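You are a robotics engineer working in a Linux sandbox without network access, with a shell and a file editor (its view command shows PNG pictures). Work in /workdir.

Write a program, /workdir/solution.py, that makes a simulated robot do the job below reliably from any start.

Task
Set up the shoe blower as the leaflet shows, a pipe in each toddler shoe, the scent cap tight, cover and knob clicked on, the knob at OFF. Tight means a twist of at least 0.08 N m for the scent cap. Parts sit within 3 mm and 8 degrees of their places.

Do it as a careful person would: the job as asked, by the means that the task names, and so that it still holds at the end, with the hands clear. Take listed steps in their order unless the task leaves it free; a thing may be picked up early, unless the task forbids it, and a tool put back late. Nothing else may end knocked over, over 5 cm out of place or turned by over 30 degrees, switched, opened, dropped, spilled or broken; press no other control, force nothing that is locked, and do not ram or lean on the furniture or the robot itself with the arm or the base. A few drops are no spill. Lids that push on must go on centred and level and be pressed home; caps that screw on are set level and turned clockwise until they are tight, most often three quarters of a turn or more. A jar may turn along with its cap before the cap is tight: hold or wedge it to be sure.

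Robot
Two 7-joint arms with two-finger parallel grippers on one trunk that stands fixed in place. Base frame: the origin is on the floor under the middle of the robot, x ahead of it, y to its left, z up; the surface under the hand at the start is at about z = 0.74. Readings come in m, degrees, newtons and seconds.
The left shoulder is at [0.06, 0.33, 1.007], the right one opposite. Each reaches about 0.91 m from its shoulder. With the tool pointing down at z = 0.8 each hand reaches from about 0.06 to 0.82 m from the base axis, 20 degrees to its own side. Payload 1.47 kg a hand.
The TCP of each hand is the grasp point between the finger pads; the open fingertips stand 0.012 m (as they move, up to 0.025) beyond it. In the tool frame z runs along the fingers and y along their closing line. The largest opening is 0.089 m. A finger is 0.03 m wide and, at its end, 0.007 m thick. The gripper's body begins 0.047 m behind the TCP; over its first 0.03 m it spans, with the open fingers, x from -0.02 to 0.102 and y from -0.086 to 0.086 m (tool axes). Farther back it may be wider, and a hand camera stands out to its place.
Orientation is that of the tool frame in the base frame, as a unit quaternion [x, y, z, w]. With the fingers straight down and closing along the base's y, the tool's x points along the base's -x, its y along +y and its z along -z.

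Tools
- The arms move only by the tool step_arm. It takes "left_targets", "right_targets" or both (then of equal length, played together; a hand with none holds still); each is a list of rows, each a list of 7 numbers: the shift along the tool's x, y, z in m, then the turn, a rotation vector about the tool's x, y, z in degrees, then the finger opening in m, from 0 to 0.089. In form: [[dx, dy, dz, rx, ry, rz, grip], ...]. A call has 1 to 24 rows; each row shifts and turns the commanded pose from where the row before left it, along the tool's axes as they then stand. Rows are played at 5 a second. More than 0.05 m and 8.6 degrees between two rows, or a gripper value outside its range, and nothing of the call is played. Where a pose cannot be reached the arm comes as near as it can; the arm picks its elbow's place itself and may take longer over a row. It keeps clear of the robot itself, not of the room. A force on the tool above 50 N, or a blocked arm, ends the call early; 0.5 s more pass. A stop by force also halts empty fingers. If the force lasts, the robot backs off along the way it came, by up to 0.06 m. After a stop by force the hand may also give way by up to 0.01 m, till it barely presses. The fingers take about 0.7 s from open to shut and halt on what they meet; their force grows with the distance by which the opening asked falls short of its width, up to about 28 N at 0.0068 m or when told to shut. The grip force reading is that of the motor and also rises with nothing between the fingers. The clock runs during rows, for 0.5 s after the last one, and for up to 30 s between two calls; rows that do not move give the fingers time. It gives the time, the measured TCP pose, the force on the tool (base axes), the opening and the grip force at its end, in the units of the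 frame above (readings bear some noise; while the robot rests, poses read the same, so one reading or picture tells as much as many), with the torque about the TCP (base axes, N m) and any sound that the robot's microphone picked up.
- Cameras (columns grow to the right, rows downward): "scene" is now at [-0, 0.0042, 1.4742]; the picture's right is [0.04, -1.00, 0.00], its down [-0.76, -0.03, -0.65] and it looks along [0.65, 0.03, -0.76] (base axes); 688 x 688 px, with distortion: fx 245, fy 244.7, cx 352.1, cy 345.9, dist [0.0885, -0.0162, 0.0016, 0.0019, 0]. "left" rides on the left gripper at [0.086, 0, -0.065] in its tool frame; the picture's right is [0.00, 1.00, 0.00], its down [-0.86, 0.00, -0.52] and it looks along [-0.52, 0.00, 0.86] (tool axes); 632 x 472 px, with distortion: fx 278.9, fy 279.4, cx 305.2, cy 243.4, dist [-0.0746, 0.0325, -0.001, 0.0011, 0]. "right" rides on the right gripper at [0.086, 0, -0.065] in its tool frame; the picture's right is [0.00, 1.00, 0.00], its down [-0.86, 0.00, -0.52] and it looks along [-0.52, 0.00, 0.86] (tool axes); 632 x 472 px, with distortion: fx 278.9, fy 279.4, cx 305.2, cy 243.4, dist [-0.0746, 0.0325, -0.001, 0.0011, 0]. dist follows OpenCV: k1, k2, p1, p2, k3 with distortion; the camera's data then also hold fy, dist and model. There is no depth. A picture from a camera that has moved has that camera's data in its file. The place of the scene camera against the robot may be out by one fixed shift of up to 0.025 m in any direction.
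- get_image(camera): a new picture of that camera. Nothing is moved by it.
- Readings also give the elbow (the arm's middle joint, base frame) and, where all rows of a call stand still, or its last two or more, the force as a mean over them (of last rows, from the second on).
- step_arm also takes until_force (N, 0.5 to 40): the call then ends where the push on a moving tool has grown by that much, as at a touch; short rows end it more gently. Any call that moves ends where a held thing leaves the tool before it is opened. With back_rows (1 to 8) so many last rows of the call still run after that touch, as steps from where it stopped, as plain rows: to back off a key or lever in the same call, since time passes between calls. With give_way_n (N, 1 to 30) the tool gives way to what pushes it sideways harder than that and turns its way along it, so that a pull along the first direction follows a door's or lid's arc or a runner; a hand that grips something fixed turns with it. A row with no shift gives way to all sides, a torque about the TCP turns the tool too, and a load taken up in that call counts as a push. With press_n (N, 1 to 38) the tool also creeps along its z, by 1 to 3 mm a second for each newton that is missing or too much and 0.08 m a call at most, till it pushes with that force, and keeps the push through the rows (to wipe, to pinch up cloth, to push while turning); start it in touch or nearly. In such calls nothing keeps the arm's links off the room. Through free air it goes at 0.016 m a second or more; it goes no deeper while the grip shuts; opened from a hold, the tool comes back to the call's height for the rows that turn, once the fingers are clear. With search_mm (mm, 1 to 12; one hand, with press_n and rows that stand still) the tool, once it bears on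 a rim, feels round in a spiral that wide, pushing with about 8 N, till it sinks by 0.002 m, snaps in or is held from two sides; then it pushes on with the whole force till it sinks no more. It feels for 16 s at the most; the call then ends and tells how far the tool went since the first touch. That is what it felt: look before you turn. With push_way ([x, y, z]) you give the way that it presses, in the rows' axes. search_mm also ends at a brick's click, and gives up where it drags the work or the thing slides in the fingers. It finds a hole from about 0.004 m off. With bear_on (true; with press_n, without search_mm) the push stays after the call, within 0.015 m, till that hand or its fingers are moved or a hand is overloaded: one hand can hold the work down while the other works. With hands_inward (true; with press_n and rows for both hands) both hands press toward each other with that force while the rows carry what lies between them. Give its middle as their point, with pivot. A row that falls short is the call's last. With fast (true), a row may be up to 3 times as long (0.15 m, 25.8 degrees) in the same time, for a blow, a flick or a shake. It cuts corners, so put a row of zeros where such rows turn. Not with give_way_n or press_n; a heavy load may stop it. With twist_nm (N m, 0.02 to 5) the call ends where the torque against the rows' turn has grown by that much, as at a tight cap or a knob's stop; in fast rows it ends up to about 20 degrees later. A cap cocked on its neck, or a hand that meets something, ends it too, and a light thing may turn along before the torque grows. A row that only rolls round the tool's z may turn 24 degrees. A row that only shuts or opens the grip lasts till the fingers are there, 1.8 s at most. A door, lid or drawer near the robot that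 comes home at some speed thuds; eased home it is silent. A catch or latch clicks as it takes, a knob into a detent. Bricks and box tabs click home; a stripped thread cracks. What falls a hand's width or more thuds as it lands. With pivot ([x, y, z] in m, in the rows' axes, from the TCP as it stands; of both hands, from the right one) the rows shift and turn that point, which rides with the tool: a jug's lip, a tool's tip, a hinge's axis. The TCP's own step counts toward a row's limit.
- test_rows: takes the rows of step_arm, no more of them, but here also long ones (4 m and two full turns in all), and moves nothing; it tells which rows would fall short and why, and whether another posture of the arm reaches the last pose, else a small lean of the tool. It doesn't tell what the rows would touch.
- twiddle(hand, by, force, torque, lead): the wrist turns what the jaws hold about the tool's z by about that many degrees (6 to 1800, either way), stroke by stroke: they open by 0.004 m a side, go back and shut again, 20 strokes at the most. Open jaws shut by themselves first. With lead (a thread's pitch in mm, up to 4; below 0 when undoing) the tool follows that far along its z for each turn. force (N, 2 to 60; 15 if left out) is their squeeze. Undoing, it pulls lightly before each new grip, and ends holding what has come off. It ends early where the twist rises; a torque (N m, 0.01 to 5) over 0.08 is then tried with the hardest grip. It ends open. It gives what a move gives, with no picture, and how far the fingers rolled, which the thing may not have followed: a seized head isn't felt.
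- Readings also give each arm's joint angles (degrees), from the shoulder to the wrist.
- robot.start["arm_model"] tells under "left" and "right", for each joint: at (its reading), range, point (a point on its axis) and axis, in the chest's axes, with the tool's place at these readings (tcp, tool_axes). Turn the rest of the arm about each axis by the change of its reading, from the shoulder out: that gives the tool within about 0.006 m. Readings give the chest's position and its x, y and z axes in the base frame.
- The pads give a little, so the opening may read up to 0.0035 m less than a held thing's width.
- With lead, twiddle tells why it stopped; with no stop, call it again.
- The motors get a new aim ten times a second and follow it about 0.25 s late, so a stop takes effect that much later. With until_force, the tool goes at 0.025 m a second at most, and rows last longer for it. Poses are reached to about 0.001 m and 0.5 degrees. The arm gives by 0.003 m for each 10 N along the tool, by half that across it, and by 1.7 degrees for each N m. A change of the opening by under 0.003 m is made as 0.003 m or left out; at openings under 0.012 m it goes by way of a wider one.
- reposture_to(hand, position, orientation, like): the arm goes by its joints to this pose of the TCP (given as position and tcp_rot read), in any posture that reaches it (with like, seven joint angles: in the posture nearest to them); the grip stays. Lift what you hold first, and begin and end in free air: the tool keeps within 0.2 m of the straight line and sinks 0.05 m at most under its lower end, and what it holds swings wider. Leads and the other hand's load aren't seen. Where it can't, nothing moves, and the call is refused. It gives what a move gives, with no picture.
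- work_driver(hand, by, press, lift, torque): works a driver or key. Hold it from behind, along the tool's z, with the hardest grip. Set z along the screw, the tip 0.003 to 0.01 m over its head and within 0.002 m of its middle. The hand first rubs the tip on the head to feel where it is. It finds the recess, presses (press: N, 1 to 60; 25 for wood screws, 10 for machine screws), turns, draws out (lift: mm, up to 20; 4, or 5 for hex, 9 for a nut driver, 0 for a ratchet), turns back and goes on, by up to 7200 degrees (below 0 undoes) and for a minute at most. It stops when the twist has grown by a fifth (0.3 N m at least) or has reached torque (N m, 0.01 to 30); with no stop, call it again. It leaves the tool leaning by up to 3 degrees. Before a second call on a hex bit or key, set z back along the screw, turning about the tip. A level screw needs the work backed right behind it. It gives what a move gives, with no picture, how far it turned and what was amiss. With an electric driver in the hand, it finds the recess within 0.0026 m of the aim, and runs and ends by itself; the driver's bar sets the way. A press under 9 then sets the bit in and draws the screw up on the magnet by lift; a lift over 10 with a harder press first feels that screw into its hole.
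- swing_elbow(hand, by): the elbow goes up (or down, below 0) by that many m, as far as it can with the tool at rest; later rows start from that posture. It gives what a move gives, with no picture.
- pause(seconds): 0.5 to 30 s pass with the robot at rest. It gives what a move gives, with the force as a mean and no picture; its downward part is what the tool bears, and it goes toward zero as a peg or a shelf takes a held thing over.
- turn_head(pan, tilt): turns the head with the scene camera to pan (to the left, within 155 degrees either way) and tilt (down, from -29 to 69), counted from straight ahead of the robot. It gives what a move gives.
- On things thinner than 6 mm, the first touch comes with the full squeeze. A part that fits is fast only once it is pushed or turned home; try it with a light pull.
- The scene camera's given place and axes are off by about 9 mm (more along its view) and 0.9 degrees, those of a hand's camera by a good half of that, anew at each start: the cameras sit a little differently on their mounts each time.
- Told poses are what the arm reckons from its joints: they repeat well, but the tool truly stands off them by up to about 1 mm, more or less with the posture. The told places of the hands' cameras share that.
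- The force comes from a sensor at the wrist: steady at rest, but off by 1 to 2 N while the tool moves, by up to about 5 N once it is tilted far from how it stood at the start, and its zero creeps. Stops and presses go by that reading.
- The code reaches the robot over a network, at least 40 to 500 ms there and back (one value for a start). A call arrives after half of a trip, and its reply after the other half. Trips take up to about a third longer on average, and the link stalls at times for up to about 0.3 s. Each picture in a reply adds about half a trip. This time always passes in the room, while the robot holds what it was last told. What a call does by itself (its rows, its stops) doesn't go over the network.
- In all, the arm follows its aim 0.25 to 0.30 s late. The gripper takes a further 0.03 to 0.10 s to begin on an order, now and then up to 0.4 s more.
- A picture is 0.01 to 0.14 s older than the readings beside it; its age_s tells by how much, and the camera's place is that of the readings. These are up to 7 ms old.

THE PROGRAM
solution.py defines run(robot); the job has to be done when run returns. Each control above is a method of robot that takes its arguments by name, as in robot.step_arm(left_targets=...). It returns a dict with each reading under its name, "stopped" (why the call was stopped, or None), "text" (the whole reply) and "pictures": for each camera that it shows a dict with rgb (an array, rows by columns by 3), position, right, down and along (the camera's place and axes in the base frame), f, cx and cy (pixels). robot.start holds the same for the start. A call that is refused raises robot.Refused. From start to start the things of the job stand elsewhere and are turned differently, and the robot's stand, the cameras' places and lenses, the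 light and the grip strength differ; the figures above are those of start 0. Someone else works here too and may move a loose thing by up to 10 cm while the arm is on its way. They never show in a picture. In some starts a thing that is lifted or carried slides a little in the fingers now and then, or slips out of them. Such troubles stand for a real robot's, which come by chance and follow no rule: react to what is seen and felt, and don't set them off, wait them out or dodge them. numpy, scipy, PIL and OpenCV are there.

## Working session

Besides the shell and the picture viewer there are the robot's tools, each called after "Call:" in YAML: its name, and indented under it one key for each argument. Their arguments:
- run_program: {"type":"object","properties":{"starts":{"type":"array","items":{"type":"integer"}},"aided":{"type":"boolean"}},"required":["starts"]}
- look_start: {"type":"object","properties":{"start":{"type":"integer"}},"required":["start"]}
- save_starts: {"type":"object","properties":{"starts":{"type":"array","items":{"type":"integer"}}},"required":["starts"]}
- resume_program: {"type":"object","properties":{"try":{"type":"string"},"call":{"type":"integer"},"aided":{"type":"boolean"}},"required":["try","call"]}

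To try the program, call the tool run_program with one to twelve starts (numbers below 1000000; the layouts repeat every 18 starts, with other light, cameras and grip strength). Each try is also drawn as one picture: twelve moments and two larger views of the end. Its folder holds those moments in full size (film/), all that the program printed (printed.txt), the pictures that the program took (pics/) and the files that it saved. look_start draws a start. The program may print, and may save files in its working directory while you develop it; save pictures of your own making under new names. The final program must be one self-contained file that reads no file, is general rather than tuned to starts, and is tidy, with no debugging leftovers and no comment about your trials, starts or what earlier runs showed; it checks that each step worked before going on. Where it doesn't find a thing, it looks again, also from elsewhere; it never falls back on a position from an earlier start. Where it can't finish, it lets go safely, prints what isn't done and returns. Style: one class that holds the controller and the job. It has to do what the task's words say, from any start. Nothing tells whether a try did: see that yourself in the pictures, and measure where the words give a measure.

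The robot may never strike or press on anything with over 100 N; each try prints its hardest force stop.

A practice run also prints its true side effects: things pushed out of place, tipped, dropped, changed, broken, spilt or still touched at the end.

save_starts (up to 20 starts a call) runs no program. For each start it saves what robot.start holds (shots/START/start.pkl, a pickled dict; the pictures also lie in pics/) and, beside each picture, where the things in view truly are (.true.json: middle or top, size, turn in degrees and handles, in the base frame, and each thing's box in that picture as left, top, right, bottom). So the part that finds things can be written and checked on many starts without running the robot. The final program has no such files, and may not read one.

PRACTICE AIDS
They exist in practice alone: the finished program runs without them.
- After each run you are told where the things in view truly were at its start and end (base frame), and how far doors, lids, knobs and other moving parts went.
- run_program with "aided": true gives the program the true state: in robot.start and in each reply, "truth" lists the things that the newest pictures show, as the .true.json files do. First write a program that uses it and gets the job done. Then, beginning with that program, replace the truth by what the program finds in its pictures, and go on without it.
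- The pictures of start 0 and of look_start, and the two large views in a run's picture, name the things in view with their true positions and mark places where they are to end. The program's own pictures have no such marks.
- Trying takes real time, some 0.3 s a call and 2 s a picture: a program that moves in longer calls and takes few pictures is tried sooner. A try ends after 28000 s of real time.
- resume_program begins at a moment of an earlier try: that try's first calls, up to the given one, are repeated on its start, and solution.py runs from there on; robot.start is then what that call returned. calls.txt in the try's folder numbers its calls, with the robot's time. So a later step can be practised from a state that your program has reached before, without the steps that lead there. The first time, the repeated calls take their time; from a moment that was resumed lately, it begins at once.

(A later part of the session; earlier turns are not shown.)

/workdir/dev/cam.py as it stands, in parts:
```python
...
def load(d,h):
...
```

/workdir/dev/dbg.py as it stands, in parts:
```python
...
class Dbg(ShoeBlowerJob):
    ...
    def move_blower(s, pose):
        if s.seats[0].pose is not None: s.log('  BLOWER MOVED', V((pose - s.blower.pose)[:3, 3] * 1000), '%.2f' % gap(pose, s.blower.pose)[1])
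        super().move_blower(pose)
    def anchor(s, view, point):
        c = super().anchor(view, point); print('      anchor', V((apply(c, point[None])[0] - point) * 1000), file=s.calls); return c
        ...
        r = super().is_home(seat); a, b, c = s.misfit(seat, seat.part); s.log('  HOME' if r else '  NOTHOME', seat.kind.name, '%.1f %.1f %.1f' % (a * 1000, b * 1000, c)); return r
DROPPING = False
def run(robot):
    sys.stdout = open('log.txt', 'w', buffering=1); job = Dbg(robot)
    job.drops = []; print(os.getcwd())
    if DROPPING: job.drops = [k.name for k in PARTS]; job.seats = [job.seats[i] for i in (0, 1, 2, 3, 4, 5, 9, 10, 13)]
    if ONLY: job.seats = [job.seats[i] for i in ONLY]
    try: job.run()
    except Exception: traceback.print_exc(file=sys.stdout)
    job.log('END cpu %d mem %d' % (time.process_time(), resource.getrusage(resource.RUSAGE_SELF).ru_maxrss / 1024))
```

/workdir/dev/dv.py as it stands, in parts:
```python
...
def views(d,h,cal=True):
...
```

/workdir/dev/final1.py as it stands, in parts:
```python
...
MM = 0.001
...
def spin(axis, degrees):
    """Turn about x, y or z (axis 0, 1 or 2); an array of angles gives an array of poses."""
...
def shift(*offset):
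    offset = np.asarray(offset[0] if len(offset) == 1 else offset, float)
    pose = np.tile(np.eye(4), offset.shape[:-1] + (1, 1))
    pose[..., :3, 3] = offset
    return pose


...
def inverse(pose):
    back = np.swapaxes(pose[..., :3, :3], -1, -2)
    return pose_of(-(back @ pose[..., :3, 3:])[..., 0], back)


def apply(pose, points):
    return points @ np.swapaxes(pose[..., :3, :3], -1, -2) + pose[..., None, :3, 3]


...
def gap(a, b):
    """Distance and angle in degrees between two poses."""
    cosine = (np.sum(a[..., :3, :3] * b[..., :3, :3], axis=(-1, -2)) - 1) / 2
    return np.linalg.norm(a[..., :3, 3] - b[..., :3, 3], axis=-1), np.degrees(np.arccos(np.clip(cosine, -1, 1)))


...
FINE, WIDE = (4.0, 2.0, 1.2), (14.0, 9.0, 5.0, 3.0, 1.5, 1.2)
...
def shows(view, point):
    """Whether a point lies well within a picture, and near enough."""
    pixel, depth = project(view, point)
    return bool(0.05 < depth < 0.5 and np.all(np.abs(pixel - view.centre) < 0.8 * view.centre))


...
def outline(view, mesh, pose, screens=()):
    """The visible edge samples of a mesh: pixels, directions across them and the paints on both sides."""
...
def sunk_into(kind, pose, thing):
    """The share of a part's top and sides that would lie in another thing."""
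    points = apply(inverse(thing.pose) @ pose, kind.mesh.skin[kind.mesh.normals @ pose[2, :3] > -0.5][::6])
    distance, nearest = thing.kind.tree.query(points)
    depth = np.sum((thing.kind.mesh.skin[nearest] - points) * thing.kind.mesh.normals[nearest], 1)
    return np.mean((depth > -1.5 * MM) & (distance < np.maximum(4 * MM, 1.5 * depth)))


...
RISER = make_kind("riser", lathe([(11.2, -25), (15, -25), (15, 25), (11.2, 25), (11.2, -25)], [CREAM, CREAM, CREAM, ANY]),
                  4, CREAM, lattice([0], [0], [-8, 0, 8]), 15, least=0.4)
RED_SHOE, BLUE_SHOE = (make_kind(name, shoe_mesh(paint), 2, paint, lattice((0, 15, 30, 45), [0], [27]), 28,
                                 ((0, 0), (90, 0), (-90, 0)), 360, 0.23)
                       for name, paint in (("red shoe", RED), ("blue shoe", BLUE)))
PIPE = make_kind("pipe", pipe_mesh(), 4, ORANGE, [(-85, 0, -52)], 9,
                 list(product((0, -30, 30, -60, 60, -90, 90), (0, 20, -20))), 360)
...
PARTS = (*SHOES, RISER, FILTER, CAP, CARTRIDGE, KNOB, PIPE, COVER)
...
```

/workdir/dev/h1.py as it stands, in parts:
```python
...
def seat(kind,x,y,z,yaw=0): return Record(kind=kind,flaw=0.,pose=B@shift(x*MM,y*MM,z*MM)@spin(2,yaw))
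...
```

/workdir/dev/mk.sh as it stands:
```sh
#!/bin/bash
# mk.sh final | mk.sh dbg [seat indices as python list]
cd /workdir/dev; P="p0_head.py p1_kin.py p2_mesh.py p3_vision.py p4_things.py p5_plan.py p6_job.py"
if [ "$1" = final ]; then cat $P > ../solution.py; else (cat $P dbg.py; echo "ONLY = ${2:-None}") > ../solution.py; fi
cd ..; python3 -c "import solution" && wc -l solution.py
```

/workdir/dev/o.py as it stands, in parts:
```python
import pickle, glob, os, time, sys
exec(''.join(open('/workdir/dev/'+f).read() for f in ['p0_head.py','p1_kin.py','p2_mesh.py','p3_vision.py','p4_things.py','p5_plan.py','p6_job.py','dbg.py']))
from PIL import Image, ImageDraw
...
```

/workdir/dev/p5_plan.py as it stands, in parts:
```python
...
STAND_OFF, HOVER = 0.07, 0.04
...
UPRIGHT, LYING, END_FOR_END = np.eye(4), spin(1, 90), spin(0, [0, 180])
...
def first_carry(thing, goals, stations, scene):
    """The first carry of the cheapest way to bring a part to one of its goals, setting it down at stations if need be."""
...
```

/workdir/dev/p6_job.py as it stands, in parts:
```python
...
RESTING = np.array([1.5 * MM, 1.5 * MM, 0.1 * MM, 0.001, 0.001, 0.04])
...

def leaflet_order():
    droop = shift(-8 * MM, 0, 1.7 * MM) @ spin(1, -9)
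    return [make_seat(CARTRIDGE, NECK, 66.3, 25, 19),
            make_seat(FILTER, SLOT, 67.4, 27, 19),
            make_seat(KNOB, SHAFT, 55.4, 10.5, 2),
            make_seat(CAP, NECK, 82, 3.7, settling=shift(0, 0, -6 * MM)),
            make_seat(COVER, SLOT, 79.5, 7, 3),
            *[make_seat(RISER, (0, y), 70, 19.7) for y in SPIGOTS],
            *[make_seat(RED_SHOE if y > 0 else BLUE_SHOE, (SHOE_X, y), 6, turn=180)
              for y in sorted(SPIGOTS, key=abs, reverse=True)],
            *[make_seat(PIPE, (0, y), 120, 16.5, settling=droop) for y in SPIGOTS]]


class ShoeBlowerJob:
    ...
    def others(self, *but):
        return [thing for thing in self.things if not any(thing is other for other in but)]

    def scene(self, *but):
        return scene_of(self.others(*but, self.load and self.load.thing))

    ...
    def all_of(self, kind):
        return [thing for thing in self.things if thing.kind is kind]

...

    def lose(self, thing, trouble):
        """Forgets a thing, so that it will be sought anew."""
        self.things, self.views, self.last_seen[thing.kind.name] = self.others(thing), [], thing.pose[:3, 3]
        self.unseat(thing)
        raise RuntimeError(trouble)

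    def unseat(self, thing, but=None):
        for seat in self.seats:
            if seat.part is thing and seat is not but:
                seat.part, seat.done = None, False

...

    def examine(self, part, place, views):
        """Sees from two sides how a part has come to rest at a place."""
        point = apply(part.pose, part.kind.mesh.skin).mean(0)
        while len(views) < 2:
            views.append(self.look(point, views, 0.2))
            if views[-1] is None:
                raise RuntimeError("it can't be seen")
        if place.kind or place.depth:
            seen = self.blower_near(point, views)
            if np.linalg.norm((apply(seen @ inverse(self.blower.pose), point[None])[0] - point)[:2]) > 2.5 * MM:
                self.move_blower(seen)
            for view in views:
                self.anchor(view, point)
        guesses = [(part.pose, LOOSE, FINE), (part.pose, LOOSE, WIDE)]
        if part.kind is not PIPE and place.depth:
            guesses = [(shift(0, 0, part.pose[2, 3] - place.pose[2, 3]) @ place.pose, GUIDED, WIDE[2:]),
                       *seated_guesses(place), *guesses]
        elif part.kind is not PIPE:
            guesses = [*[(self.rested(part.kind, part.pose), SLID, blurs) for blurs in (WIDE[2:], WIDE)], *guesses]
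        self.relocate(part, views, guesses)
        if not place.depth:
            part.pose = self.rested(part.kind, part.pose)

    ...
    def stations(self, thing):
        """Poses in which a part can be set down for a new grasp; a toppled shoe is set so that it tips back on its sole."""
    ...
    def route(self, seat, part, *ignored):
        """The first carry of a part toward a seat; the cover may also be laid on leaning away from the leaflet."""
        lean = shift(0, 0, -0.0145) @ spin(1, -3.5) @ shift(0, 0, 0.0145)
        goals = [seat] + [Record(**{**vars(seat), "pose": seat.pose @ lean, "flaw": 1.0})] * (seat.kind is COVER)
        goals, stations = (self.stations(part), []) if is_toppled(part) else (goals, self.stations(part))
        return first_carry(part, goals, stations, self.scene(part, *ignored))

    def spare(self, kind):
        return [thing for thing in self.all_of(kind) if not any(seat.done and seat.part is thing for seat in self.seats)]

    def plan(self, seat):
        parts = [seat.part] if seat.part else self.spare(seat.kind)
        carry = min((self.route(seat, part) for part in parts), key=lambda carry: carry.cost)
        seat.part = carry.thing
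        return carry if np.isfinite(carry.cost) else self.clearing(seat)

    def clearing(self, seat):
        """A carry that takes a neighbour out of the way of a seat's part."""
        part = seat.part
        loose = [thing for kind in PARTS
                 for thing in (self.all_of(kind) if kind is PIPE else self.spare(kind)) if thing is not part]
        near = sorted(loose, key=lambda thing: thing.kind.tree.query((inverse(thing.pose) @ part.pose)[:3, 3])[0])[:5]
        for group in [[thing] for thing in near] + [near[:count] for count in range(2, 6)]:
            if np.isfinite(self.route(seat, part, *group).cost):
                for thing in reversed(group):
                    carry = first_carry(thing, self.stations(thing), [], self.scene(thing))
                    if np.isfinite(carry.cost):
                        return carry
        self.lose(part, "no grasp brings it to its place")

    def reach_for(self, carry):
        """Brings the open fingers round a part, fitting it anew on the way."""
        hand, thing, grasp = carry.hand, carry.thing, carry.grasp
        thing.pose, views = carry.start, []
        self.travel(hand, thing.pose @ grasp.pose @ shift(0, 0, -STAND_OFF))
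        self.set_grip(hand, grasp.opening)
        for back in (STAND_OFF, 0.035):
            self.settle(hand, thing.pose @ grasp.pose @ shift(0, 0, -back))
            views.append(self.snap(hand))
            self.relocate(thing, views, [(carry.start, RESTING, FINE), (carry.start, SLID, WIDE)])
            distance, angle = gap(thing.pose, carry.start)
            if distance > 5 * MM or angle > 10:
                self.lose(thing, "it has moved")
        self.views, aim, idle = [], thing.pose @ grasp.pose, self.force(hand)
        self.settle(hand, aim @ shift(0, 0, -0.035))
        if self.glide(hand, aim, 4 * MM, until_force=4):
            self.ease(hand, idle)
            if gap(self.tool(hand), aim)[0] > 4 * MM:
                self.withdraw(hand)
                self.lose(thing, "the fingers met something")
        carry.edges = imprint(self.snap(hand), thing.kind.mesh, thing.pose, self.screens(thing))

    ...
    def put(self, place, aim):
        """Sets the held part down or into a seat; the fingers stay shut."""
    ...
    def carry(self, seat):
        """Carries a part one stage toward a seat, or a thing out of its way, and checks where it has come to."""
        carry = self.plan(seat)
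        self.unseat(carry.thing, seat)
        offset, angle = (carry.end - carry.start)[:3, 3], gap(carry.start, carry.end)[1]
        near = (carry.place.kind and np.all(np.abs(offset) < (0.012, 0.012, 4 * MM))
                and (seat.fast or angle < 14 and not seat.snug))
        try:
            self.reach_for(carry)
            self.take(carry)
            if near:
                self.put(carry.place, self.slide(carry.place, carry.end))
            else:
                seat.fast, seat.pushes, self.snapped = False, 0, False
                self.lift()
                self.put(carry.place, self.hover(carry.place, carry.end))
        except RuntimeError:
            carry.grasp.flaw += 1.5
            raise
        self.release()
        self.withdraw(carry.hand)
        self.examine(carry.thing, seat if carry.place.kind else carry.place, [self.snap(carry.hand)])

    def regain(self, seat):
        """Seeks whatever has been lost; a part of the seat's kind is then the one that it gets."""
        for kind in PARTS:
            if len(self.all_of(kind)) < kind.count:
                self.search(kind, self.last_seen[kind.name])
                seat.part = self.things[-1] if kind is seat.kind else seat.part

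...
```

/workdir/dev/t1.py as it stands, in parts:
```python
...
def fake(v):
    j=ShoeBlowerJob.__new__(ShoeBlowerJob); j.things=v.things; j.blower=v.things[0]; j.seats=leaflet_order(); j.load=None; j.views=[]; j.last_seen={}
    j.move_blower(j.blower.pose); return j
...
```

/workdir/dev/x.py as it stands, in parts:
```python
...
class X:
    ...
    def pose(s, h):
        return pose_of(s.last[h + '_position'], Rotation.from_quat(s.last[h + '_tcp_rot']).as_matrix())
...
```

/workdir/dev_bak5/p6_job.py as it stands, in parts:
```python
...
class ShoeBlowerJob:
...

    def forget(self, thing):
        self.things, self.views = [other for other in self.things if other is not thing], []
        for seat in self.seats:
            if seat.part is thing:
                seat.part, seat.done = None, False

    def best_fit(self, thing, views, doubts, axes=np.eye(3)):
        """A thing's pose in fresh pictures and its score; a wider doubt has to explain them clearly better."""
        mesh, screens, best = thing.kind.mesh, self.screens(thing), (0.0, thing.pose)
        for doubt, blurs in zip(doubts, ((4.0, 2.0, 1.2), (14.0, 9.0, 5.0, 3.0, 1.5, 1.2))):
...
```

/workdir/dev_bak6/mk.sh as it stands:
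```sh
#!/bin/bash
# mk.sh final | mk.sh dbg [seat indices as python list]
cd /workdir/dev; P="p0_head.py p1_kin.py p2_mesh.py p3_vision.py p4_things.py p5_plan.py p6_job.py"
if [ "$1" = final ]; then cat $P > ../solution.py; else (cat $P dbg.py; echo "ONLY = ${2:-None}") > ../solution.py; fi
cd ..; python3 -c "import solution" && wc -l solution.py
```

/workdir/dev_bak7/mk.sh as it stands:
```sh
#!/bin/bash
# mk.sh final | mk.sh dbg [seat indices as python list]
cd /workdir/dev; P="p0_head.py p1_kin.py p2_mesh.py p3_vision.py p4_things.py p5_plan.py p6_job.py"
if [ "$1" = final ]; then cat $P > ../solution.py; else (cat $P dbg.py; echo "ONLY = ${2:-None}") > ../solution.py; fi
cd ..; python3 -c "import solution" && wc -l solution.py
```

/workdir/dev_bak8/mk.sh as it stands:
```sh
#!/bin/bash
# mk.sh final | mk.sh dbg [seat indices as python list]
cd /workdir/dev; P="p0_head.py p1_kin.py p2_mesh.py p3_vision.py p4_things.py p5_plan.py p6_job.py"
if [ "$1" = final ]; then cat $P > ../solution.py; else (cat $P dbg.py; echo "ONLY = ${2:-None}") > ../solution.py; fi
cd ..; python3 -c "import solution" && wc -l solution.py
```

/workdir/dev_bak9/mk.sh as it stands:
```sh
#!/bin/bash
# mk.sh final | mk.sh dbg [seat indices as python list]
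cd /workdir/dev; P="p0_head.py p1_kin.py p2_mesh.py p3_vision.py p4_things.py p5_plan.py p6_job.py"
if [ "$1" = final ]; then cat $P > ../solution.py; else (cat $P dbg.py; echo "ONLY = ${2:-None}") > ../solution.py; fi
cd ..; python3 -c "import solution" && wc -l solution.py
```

```bash
cd /workdir/dev && python3 - <<'EOF'
p=open('p6_job.py').read()
def sub(a,b):
    global p
    assert p.count(a)==1,(p.count(a),a); p=p.replace(a,b)
sub('''    def lose(self, thing, trouble):
        """Forgets a thing, so that it will be sought anew."""
        self.things, self.views, self.last_seen[thing.kind.name] = self.others(thing), [], thing.pose[:3, 3]
        self.unseat(thing)
        raise RuntimeError(trouble)
''','''    def forget(self, thing):
        """Drops a thing from the known ones, so that it will be sought anew."""
        self.things, self.views, self.last_seen[thing.kind.name] = self.others(thing), [], thing.pose[:3, 3]
        self.unseat(thing)

    def lose(self, thing, trouble):
        self.forget(thing)
        raise RuntimeError(trouble)
''')
sub('''    def examine(self, part, place, views):''','''    def is_gone(self, thing, view):
        """Whether a picture ought to show a thing well, and doesn't."""
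        mesh, screens = thing.kind.mesh, self.screens(thing)
        return (shows(view, apply(thing.pose, thing.kind.hull).mean(0))
                and outline(view, mesh, thing.pose, screens).weight.sum() > 150
                and best_fit(mesh, [view], screens, [(thing.pose, RESTING, FINE)])[0] < 0.45 * thing.kind.least)

    def check_neighbours(self, part, view):
        """Makes sure that the loose things around a part haven't moved, for they might now stand in the way."""
        gone = [thing for thing in self.loose(part) if self.is_gone(thing, view)]
        for thing in gone:
            self.forget(thing)
        if gone:
            raise RuntimeError(f"a {gone[0].kind.name} near it has moved")

    def examine(self, part, place, views):''')
sub('''    def plan(self, seat):
        parts = [seat.part] if seat.part else self.spare(seat.kind)
        carry = min((self.route(seat, part) for part in parts), key=lambda carry: carry.cost)
        seat.part = carry.thing
        return carry if np.isfinite(carry.cost) else self.clearing(seat)

    def clearing(self, seat):
        """A carry that takes a neighbour out of the way of a seat's part."""
        part = seat.part
        loose = [thing for kind in PARTS
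                 for thing in (self.all_of(kind) if kind is PIPE else self.spare(kind)) if thing is not part]
        near = sorted(loose, key=lambda thing: thing.kind.tree.query((inverse(thing.pose) @ part.pose)[:3, 3])[0])[:5]
        for group in [[thing] for thing in near] + [near[:count] for count in range(2, 6)]:
            if np.isfinite(self.route(seat, part, *group).cost):
                for thing in reversed(group):
                    carry = first_carry(thing, self.stations(thing), [], self.scene(thing))
                    if np.isfinite(carry.cost):
                        return carry
        self.lose(part, "no grasp brings it to its place")
''','''    def loose(self, but):
        return [thing for kind in PARTS for thing in self.spare(kind) if thing is not but]

    def movable(self, but):
        """The things that may be taken out of the way: loose ones, and seated pipes, which lift off."""
        return self.loose(but) + [seat.part for seat in self.seats if seat.done and seat.kind is PIPE]

    def plan(self, seat):
        """The next carry for a seat: that of its part, unless something has to be taken out of the way first."""
        parts = [seat.part] if seat.part else self.spare(seat.kind)
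        carry = min((self.route(seat, part) for part in parts), key=lambda carry: carry.cost)
        seat.part = carry.thing
        if not np.isfinite(carry.cost):
            return self.clearing(seat)
        way_in = [Record(kind=seat.kind, pose=shift(0, 0, height) @ seat.pose)
                  for height in ([0.0] if is_slide(seat, carry) else [0.0, HOVER])]
        return self.removal([thing for thing in self.movable(seat.part)
                             if any(sunk_into(thing.kind, thing.pose, part) > 0.02 for part in way_in)]) or carry

    def removal(self, things):
        """A carry that takes one of these things to free ground, or None."""
        carries = (first_carry(thing, self.stations(thing), [], self.scene(thing)) for thing in things)
        return next((carry for carry in carries if np.isfinite(carry.cost)), None)

    def clearing(self, seat):
        """A carry that makes room for the fingers around a seat's part."""
        part = seat.part
        near = sorted(self.movable(part),
                      key=lambda thing: thing.kind.tree.query((inverse(thing.pose) @ part.pose)[:3, 3])[0])[:5]
        for group in [[thing] for thing in near] + [near[:count] for count in range(2, 6)]:
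            carry = np.isfinite(self.route(seat, part, *group).cost) and self.removal(group[::-1])
            if carry:
                return carry
        self.lose(part, "no grasp brings it to its place")
''')
sub('''                self.lose(thing, "it has moved")
        self.views, aim''','''                self.lose(thing, "it has moved")
        self.check_neighbours(thing, views[0])
        self.views, aim''')
sub('''        offset, angle = (carry.end - carry.start)[:3, 3], gap(carry.start, carry.end)[1]
        near = (carry.place.kind and np.all(np.abs(offset) < (0.012, 0.012, 4 * MM))
                and (seat.fast or angle < 14 and not seat.snug))
''','')
sub("            if near:\n                self.put(carry.place, self.slide","            if is_slide(seat, carry):\n                self.put(carry.place, self.slide")
sub('''def leaflet_order():''','''def is_slide(seat, carry):
    """Whether a carry is a small correction at a seat, for which the part needn't be lifted."""
    offset, angle = (carry.end - carry.start)[:3, 3], gap(carry.start, carry.end)[1]
    return (carry.place.kind and np.all(np.abs(offset) < (0.012, 0.012, 4 * MM))
            and (seat.fast or angle < 14 and not seat.snug))


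def leaflet_order():''')
sub('''        """Seeks whatever has been lost; a part of the seat's kind is then the one that it gets."""''','''        """Seeks whatever has been lost; a seat that has lost its part gets the one that is found."""''')
sub("                seat.part = self.things[-1] if kind is seat.kind else seat.part","                seat.part = seat.part or (self.things[-1] if kind is seat.kind else None)")
open('p6_job.py','w').write(p)
EOF
cat > n2.py <<'EOF'
# offline: how much do things in their normal places overlap a seat's way in?
exec(open('/workdir/dev/h5.py').read().split("if __name__=='__main__':\n    v=pic")[0])
j=fake(pic('021_start88',11)); S=j.seats
def sh(t,s,h): return sunk_into(t.kind,t.pose,Record(kind=s.kind,pose=shift(0,0,h)@s.pose))
for i,s in enumerate(S):
    out=[]
    for k in range(13,17):
        for turn in (0,45,-45,90,-90):
            t=Record(kind=PIPE,pose=S[k].pose@spin(2,turn)@S[k].settling); v=[sh(t,s,h) for h in (0,HOVER)]
            if max(v)>0.005 and i in (5,6,9,11,13,14): out.append('p%d/%d:%.2f,%.2f'%(k,turn,*v))
    if out: print(i,s.kind.name,*out)
s=S[9]
for d in (.045,.05,.055,.06): print('shoe beside',d,sh(Record(kind=BLUE_SHOE,pose=shift(0,d,0)@s.pose),s,0))
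print('riser in shoe place',sh(Record(kind=RISER,pose=shift(0,0,.015)@s.pose@LYING),s,0))
EOF
python3 n2.py
```

```text
5 riser p13/0:0.07,0.16 p13/45:0.07,0.16 p13/-45:0.07,0.16 p13/90:0.07,0.16 p13/-90:0.07,0.16 p14/-90:0.14,0.10
6 riser p13/90:0.14,0.10 p14/0:0.07,0.16 p14/45:0.07,0.16 p14/-45:0.07,0.16 p14/90:0.07,0.16 p14/-90:0.07,0.16 p15/-90:0.05,0.05
9 red shoe p13/0:0.00,0.19
11 red shoe p14/0:0.00,0.19
13 pipe p13/0:0.68,0.10 p13/45:0.24,0.04 p13/-45:0.24,0.04 p13/90:0.21,0.04 p13/-90:0.20,0.04 p14/-90:0.14,0.01
14 pipe p13/90:0.14,0.01 p14/0:0.68,0.10 p14/45:0.24,0.04 p14/-45:0.24,0.04 p14/90:0.21,0.04 p14/-90:0.20,0.04 p15/-90:0.03,0.00
shoe beside 0.045 0.0970464135021097
shoe beside 0.05 0.05907172995780591
shoe beside 0.055 0.02109704641350211
shoe beside 0.06 0.0
riser in shoe place 0.9
```

```bash
cd /workdir/dev && python3 - <<'EOF'
p=open('dbg.py').read()
p=p.replace('''        super().move_blower(pose)
''','''        first = s.seats[0].pose is None; super().move_blower(pose)
        for i in PRESET * first:
            k = s.seats[i]; k.part, k.done = Record(kind=k.kind, pose=k.pose @ k.settling, score=1), True; s.things.append(k.part)
''')
p=p.replace("DROPPING = False","DROPPING, PRESET, UNTIL = False, [], None")
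p=p.replace("    if ONLY: job.seats","    if UNTIL: job.seats = job.seats[:UNTIL]\n    if ONLY: job.seats")
open('dbg.py','w').write(p)
EOF
./mk.sh dbg && echo "PRESET, UNTIL = [0, 1, 2, 3, 4, 5], 7" >> ../solution.py; sed -n 560,580p ../runs/027_start120/calls.txt | tr '\n' '|'; grep -n get_image ../runs/027_start120/calls.txt | awk -F'[: ]' '$2>500 && $2<600 {printf "%s:%s ",$2,$3}'; python3 - <<'EOF'
import json;print(json.load(open('/workdir/runs/027_start120/pics/610_right.json')))
EOF
```

```text
2081 solution.py
560 855.9 s get_image|561 861.1 s reposture_to|562 862.3 s pause|563 862.5 s get_image|564 868.3 s reposture_to|565 869.5 s pause|566 869.8 s get_image|567 885.3 s reposture_to|568 886.5 s pause|569 886.8 s get_image|570 892.2 s reposture_to|571 893.5 s pause|572 893.7 s get_image|573 897.5 s reposture_to|574 898.7 s pause|575 898.9 s get_image|576 914.5 s reposture_to|577 915.7 s pause|578 915.9 s get_image|579 920.5 s reposture_to|580 921.7 s pause|507:781.6 512:786.1 528:808.3 531:814.9 539:830.5 544:835.0 550:842.1 560:855.9 563:862.5 566:869.8 569:886.8 572:893.7 575:898.9 578:915.9 581:921.9 584:929.1 587:946.4 590:952.9 593:957.8 596:975.3 599:981.3 {'position': [0.5944, 0.0111, 1.0076], 'right': [0.9854, 0.1701, 0.0001], 'down': [0.1456, -0.8443, 0.5157], 'along': [0.0878, -0.5082, -0.8568], 'f': 278.9, 'cx': 305.2, 'cy': 243.4, 'fy': 279.4, 'dist': [-0.0746, 0.0325, -0.001, 0.0011, 0], 'model': 'radial', 'age_s': 0.104}
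```

```bash
cd /workdir && sed -n 548,560p runs/027_start120/calls.txt | tr '\n' '|'
```

```text
548 840.7 s step_arm|549 841.9 s pause|550 842.1 s get_image|551 843.9 s step_arm|552 844.9 s step_arm|553 846.6 s step_arm|554 847.8 s step_arm|555 848.9 s step_arm|556 850.9 s reposture_to|557 852.3 s step_arm|558 854.5 s reposture_to|559 855.7 s pause|560 855.9 s get_image|
```

Call:
resume_program:
  try: "027_start120"
  call: 562
  aided: true

```text
start 120: the program ran to its end; ended at 1013 s after 87 calls; force stops 0; side effects: none; picture: runs/028_start120/film.png
truly, at the start (base frame, m): riser tube middle [0.597, -0.186, 0.773], turned -167.0 degrees; air pipe middle [0.709, -0.204, 0.789], turned -89.0 degrees; riser tube middle [0.603, -0.263, 0.773], turned -90.0 degrees; air pipe middle [0.768, -0.242, 0.769], turned -73.0 degrees; riser tube middle [0.57, -0.323, 0.773], turned -158.0 degrees; air pipe middle [0.709, -0.321, 0.789], turned -90.0 degrees; riser tube middle [0.603, -0.379, 0.773], turned -90.0 degrees; air pipe middle [0.709, -0.379, 0.789], turned -90.0 degrees; air filter middle [0.518, -0.373, 0.77], turned -90.0 degrees; scent cartridge middle [0.54, -0.205, 0.769], turned -90.0 degrees; red toddler shoe middle [0.462, 0.42, 0.778], turned -144.0 degrees; red toddler shoe middle [0.673, 0.498, 0.778], turned 95.0 degrees; blue toddler shoe middle [0.589, 0.417, 0.778], turned -91.0 degrees; blue toddler shoe middle [0.821, 0.455, 0.777], turned 169.0 degrees; filter cover middle [0.48, -0.342, 0.762], turned -90.0 degrees; scent cap middle [0.457, -0.214, 0.763], turned -143.0 degrees
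truly, at the end (base frame, m): riser tube middle [0.661, 0.218, 0.81], turned 180.0 degrees; air pipe middle [0.709, -0.204, 0.789], turned -89.0 degrees; riser tube middle [0.662, 0.124, 0.81], turned -165.0 degrees; air pipe middle [0.768, -0.242, 0.769], turned -73.0 degrees; riser tube middle [0.615, -0.119, 0.761], turned -179.0 degrees; air pipe middle [0.709, -0.321, 0.789], turned -90.0 degrees; riser tube middle [0.603, -0.379, 0.773], turned -90.0 degrees; air pipe middle [0.709, -0.379, 0.789], turned -90.0 degrees; red toddler shoe middle [0.462, 0.42, 0.778], turned -144.0 degrees; red toddler shoe middle [0.673, 0.498, 0.778], turned 95.0 degrees; blue toddler shoe middle [0.589, 0.417, 0.778], turned -91.0 degrees; blue toddler shoe middle [0.821, 0.455, 0.777], turned 169.0 degrees; filter cover middle [0.724, 0.193, 0.819], turned -90.0 degrees; scent cap middle [0.724, 0.048, 0.816], turned 152.0 degrees; timer knob middle [0.724, -0.072, 0.796], turned -90.0 degrees; draining board middle [0.634, 0.415, 0.744], turned -88.0 degrees
```

```bash
cd /workdir; dev/mk.sh dbg && echo "PRESET, UNTIL = [0, 1, 2, 3, 4, 5], 9" >> solution.py; cut -c1-150 runs/028_start120/log.txt | head -20
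```

```text
2081 solution.py
/workdir/runs/028_start120
 916  29 SURVEY [ 663.    68.4  740. ] 0.03 cpu19 car100 fil100 kno100 cap100 cov100 ris100 red46 red45 blu37 blu36 ris72 ris64 ris63 pip59 pip58 pip5
 916  29 PLAN riser R 3.3 w30 (-58.9 -330.8 33.0) l20>134 h-45 -> seat (-0.0 55.0 70.0) l19>60 h-119 cpu3
 947  37     fit pick p10 0.70 g0 (0.3 -0.5 0.0) 0.0 T(1.4 0.1 0.0) t0/0
 952  42     fit pick p11 0.75 g0 (-0.1 -0.1 0.0) 0.0 T(1.2 -0.0 0.0) t0/0
 976  62     fit held p13 (0.4 0.5 0.3) (0.1 0.1 0.0) T(0.7 -0.2 -0.5) t0/1
 982  68     fit held p14 (-0.1 0.1 0.2) (-0.0 0.1 -0.1) T(0.9 -1.0 0.2) t0/0
 986  73     ! step {'until_force': 2.5} the force on the tool changed by as much as w 
 997  79   put (0.1 -0.3 0.0) 0.2
1007  86     fit exam p16 0.73 g0 (-0.4 0.2 0.8) 120.0 T(0.9 -0.7 0.3) t0/0
1007  86   HOME riser 0.1 0.3 0.0
The shoe blower is set up.
1013  87 END cpu 26 mem 319
```

Call:
resume_program:
  try: "027_start120"
  call: 562
  aided: true

```text
start 120: the program ran to its end; ended at 1192 s after 221 calls; force stops 0; side effects: none; picture: runs/029_start120/film.png
truly, at the start (base frame, m): riser tube middle [0.597, -0.186, 0.773], turned -167.0 degrees; air pipe middle [0.709, -0.204, 0.789], turned -89.0 degrees; riser tube middle [0.603, -0.263, 0.773], turned -90.0 degrees; air pipe middle [0.768, -0.242, 0.769], turned -73.0 degrees; riser tube middle [0.57, -0.323, 0.773], turned -158.0 degrees; air pipe middle [0.709, -0.321, 0.789], turned -90.0 degrees; riser tube middle [0.603, -0.379, 0.773], turned -90.0 degrees; air pipe middle [0.709, -0.379, 0.789], turned -90.0 degrees; air filter middle [0.518, -0.373, 0.77], turned -90.0 degrees; scent cartridge middle [0.54, -0.205, 0.769], turned -90.0 degrees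; red toddler shoe middle [0.462, 0.42, 0.778], turned -144.0 degrees; red toddler shoe middle [0.673, 0.498, 0.778], turned 95.0 degrees; blue toddler shoe middle [0.589, 0.417, 0.778], turned -91.0 degrees; blue toddler shoe middle [0.821, 0.455, 0.777], turned 169.0 degrees; filter cover middle [0.48, -0.342, 0.762], turned -90.0 degrees; scent cap middle [0.457, -0.214, 0.763], turned -143.0 degrees
truly, at the end (base frame, m): riser tube middle [0.661, 0.218, 0.81], turned 180.0 degrees; air pipe middle [0.709, -0.204, 0.789], turned -89.0 degrees; riser tube middle [0.662, 0.124, 0.81], turned -144.0 degrees; air pipe middle [0.768, -0.242, 0.769], turned -73.0 degrees; riser tube middle [0.662, -0.081, 0.81], turned 135.0 degrees; air pipe middle [0.709, -0.321, 0.789], turned -90.0 degrees; riser tube middle [0.661, 0.013, 0.81], turned -66.0 degrees; air pipe middle [0.709, -0.379, 0.789], turned -90.0 degrees; red toddler shoe middle [0.462, 0.42, 0.778], turned -144.0 degrees; red toddler shoe middle [0.673, 0.498, 0.778], turned 95.0 degrees; blue toddler shoe middle [0.589, 0.417, 0.778], turned -91.0 degrees; blue toddler shoe middle [0.821, 0.455, 0.777], turned 169.0 degrees; filter cover middle [0.724, 0.193, 0.819], turned -90.0 degrees; scent cap middle [0.724, 0.048, 0.816], turned 152.0 degrees; timer knob middle [0.724, -0.072, 0.796], turned -90.0 degrees; draining board middle [0.634, 0.415, 0.744], turned -88.0 degrees
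```

```bash
cd /workdir && cat dev/mk.sh && dev/mk.sh final && cp solution.py dev/final2.py && wc solution.py
```

```text
#!/bin/bash
# mk.sh final | mk.sh dbg [seat indices as python list]
cd /workdir/dev; P="p0_head.py p1_kin.py p2_mesh.py p3_vision.py p4_things.py p5_plan.py p6_job.py"
if [ "$1" = final ]; then cat $P > ../solution.py; else (cat $P dbg.py; echo "ONLY = ${2:-None}") > ../solution.py; fi
cd ..; python3 -c "import solution" && wc -l solution.py
1962 solution.py
  1962  12923 106055 solution.py
```

```bash
cd /workdir && ls runs | tail -8 && tail -60 runs/029_start120/log.txt
```

```text
027_start120
027_start121
027_start122
027_start123
027_start124
027_start125
028_start120
029_start120
/workdir/runs/029_start120
 915  29 SURVEY [ 662.9   68.2  740. ] -0.02 cpu21 car100 fil100 kno100 cap100 cov100 ris100 red47 red46 blu38 blu37 ris71 ris63 ris59 pip57 pip50 pip49 pip47 tra64
 915  29 PLAN riser R 3.3 w30 (-59.1 -330.7 33.0) l20>114 h-65 -> seat (0.0 55.0 70.0) l19>59 h-120 cpu3
 946  34     fit pick p10 0.66 g0 (0.5 -0.6 0.0) 0.0 T(1.3 -0.1 0.0) t0/0
 953  40     fit pick p11 0.71 g0 (-0.1 -0.1 -0.0) 0.1 T(1.2 -0.2 -0.0) t0/0
 973  57     fit held p13 (0.5 1.0 0.3) (0.4 -0.1 0.5) T(0.8 -0.6 -0.5) t0/0
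 978  62     fit held p14 (-0.0 -0.1 0.2) (0.1 0.0 0.2) T(0.6 -0.7 -0.2) t0/0
 979  64     ! step {'until_force': 2.5} the force on the tool changed by as much as w 
 991  70   put (0.2 -0.2 0.5) 0.4
1001  77     fit exam p16 0.70 g0 (-0.2 -0.1 0.9) 119.9 T(0.8 -0.8 0.3) t0/0
1001  77   HOME riser 0.1 0.3 0.0
1001  77 PLAN riser R 3.1 w30 (-59.1 -446.3 33.0) l10>65 h65 -> seat (-0.0 -55.0 70.0) l10>89 h89 cpu2
1011  84     fit pick p17 0.63 g0 (0.8 -0.3 0.0) 0.2 T(1.6 0.7 0.0) t0/0
1015  88     fit pick p18 0.63 g0 (-0.2 -0.2 -0.0) 0.0 T(1.4 0.5 -0.0) t0/0
1034 103     fit held p20 (-0.3 -0.9 -0.5) (-0.0 0.1 -0.1) T(1.0 1.2 0.8) t0/0
1037 106     fit held p21 (0.3 -0.0 0.1) (0.1 0.1 -0.1) T(1.4 0.5 0.4) t1/0
1039 109     ! step {'until_force': 2.5} the force on the tool changed by as much as w 
1053 116   put (-0.9 -0.6 0.7) 0.2
1064 123     fit exam p23 0.64 g0 (-0.1 -0.7 -0.3) 89.9 T(1.3 0.1 0.2) t0/0
1064 123   HOME riser 0.6 0.2 0.0
1064 123 PLAN riser R 11.1 w50 (-47.3 -187.2 21.0) l0>167 h-179 -> station (-300.0 -68.2 15.0) l0>68 h90 cpu1
1077 131     fit pick p24 0.54 g0 (-0.3 -0.4 -0.0) 0.3 T(0.3 -0.3 -0.0) t90/89
1083 137     fit pick p25 0.56 g0 (0.2 0.1 -0.0) 0.0 T(0.5 -0.2 -0.0) t90/89
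1102 152     fit held p27 (-0.9 -0.4 0.3) (-0.0 0.0 -0.1) T(1.2 0.7 -0.2) t90/90
1106 156     fit held p28 (-0.0 0.0 0.2) (-0.1 0.0 0.5) T(1.0 0.3 0.0) t90/90
1107 158     ! step {'until_force': 2.5} the force on the tool changed by as much as w 
1109 158   put (-0.1 -0.1 -0.8) 0.3
1121 167     fit exam p30 0.61 g0 (-0.1 0.1 0.7) 0.4 T(0.7 0.1 1.0) t90/90
1121 167   NOTHOME riser 311.1 -55.0 90.0
1121 167   NOTHOME riser 311.1 -55.0 90.0
1121 167 PLAN riser L 6.1 w30 (-300.2 -68.1 15.0) l30>-179 h-179 -> seat (-0.0 -150.0 70.0) l59>29 h-150 cpu0
1133 176     fit pick p31 0.40 g0 (-3.6 -0.9 0.0) 0.2 T(-2.9 -0.7 1.0) t90/90
1137 180     fit pick p32 0.39 g0 (-0.5 -0.1 0.0) 0.0 T(-3.4 -0.9 1.0) t90/90
1157 197     fit held p34 (-0.3 0.2 -0.1) (-0.0 0.0 -0.0) T(-1.2 -1.2 -3.6) t0/0
1162 202     fit held p35 (-0.0 0.1 -0.1) (0.0 -0.1 0.2) T(-1.8 -0.7 -3.3) t0/0
1165 205     ! step {'until_force': 2.5} the force on the tool changed by as much as w 
1176 211   put (-0.5 0.1 -0.6) 0.4
1186 220     fit exam p37 0.66 g0 (1.8 0.2 3.1) 149.7 T(-0.0 -1.1 -0.2) t0/0
1186 220   HOME riser 0.9 -0.2 0.1
The shoe blower is set up.
1191 221 END cpu 35 mem 314
```

```bash
cd /workdir && grep -nE "^class |^def |^import |^from " solution.py | head -80; grep -nEi "debug|dbg|truth|trial|start [0-9]|run [0-9]|TODO|open\(|pickle|imwrite|\.save" solution.py; grep -n "print(" solution.py; python3 -m pyflakes solution.py 2>/dev/null; mkdir -p dev_bak10 && cp dev/*.py dev_bak10/
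```

```text
2:import re
3:from contextlib import suppress
4:from itertools import islice, product
5:from types import SimpleNamespace as Record
7:import cv2
8:import numpy as np
9:from scipy.ndimage import gaussian_filter, maximum_filter
10:from scipy.spatial import cKDTree
11:from scipy.spatial.transform import Rotation
21:def spin(axis, degrees):
32:def shift(*offset):
39:def pose_of(position, rotation):
45:def inverse(pose):
50:def apply(pose, points):
54:def twist(change):
59:def unit(vectors):
63:def wrap(degrees):
67:def gap(a, b):
73:def blend(a, b, share):
78:def turn_onto(a, b):
84:def tilt_of(pose):
88:def lean_of(pose):
93:def yaw_of(pose):
97:def hand_at(position, heading=0.0, pitch=0.0):
113:def forward(hand, joints):
125:def postures(hand, tools, step=4.0):
170:def spread_along(starts, ends, spacing):
178:def loft(rings, paints, spacing=3 * MM):
213:def joined(*meshes):
217:def around(mesh, point, radius):
224:def circle(radius, z=0.0, at=(0.0, 0.0), corners=28):
229:def oblong(half_x, half_y, z, at=(0.0, 0.0)):
233:def lathe(profile, paints, at=(0.0, 0.0)):
237:def casing(profile, paints, at=(0.0, 0.0), spacing=3 * MM):
241:def block(low, high, paint=ANY, spacing=3 * MM):
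246:def stroke(corners, z, width, paint):
255:def mirrored(half):
262:def cord(path, radius, paint):
280:def make_view(picture):
294:def correct(view, errors):
300:def settle_view(view, errors, white):
315:def tones(colours):
321:def likeness(tone, paint):
329:def project(view, points):
334:def shows(view, point):
340:def lookup(image, pixels):
346:def hidden(view, points, triangles, margin=0.8 * MM):
366:def outline(view, mesh, pose, screens=()):
382:def colour_steps(view, line, reach):
400:def motion_across(view, line, pivot):
408:def step_toward(rows, blur, doubt, drift):
424:def fit(mesh, pose, views, screens, doubt, blurs=(4.0, 2.0, 1.0), axes=np.eye(3)):
441:def agreement(mesh, pose, views, screens):
463:def imprint(view, mesh, pose, screens):
481:def squeezed(mesh, way, share):
486:def best_fit(mesh, views, screens, guesses):
497:def held_fit(edges, view, held):
509:def paint_peaks(views, paint, radius, low, high, most):
524:def rough_scores(mesh, poses, views, width=3.5 * MM):
554:def likely_poses(kind, views, low, high, most):
576:def turned_to_marks(kind, pose, views):
595:def levelled(kind, pose):
602:def rested(kind, pose, supports):
612:def refined(kind, pose, views, screens):
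622:def without(view, things):
633:def screens_of(things):
637:def sunk_into(kind, pose, thing):
645:def seek(kind, views, low, high, known, wanted):
674:def blower_mesh():
687:def reach_of(opening):
692:def hand_blocks(opening):
702:def tips_mesh(opening):
712:def pipe_mesh():
724:def shoe_mesh(paint):
743:def filter_mesh():
748:def make_kind(name, mesh, count=1, paint=ANY, anchors=((0, 0, 0),), radius=12, leans=((0, 0), (90, 0)), period=180,
767:def lattice(xs, ys, zs):
801:def spot_blower(view):
827:def spot_tray(views, things):
838:def deck_colour(views, pose):
463:def imprint(view, mesh, pose, screens):
1618:        carry.edges = imprint(self.snap(hand), thing.kind.mesh, thing.pose, self.screens(thing))
1932:                print(f"{seat.kind.name}: {trouble}")
1951:            print(f"Stopped: {trouble}")
1958:        print("Not done: " + ", ".join(missing) if missing else "The shoe blower is set up.")
```

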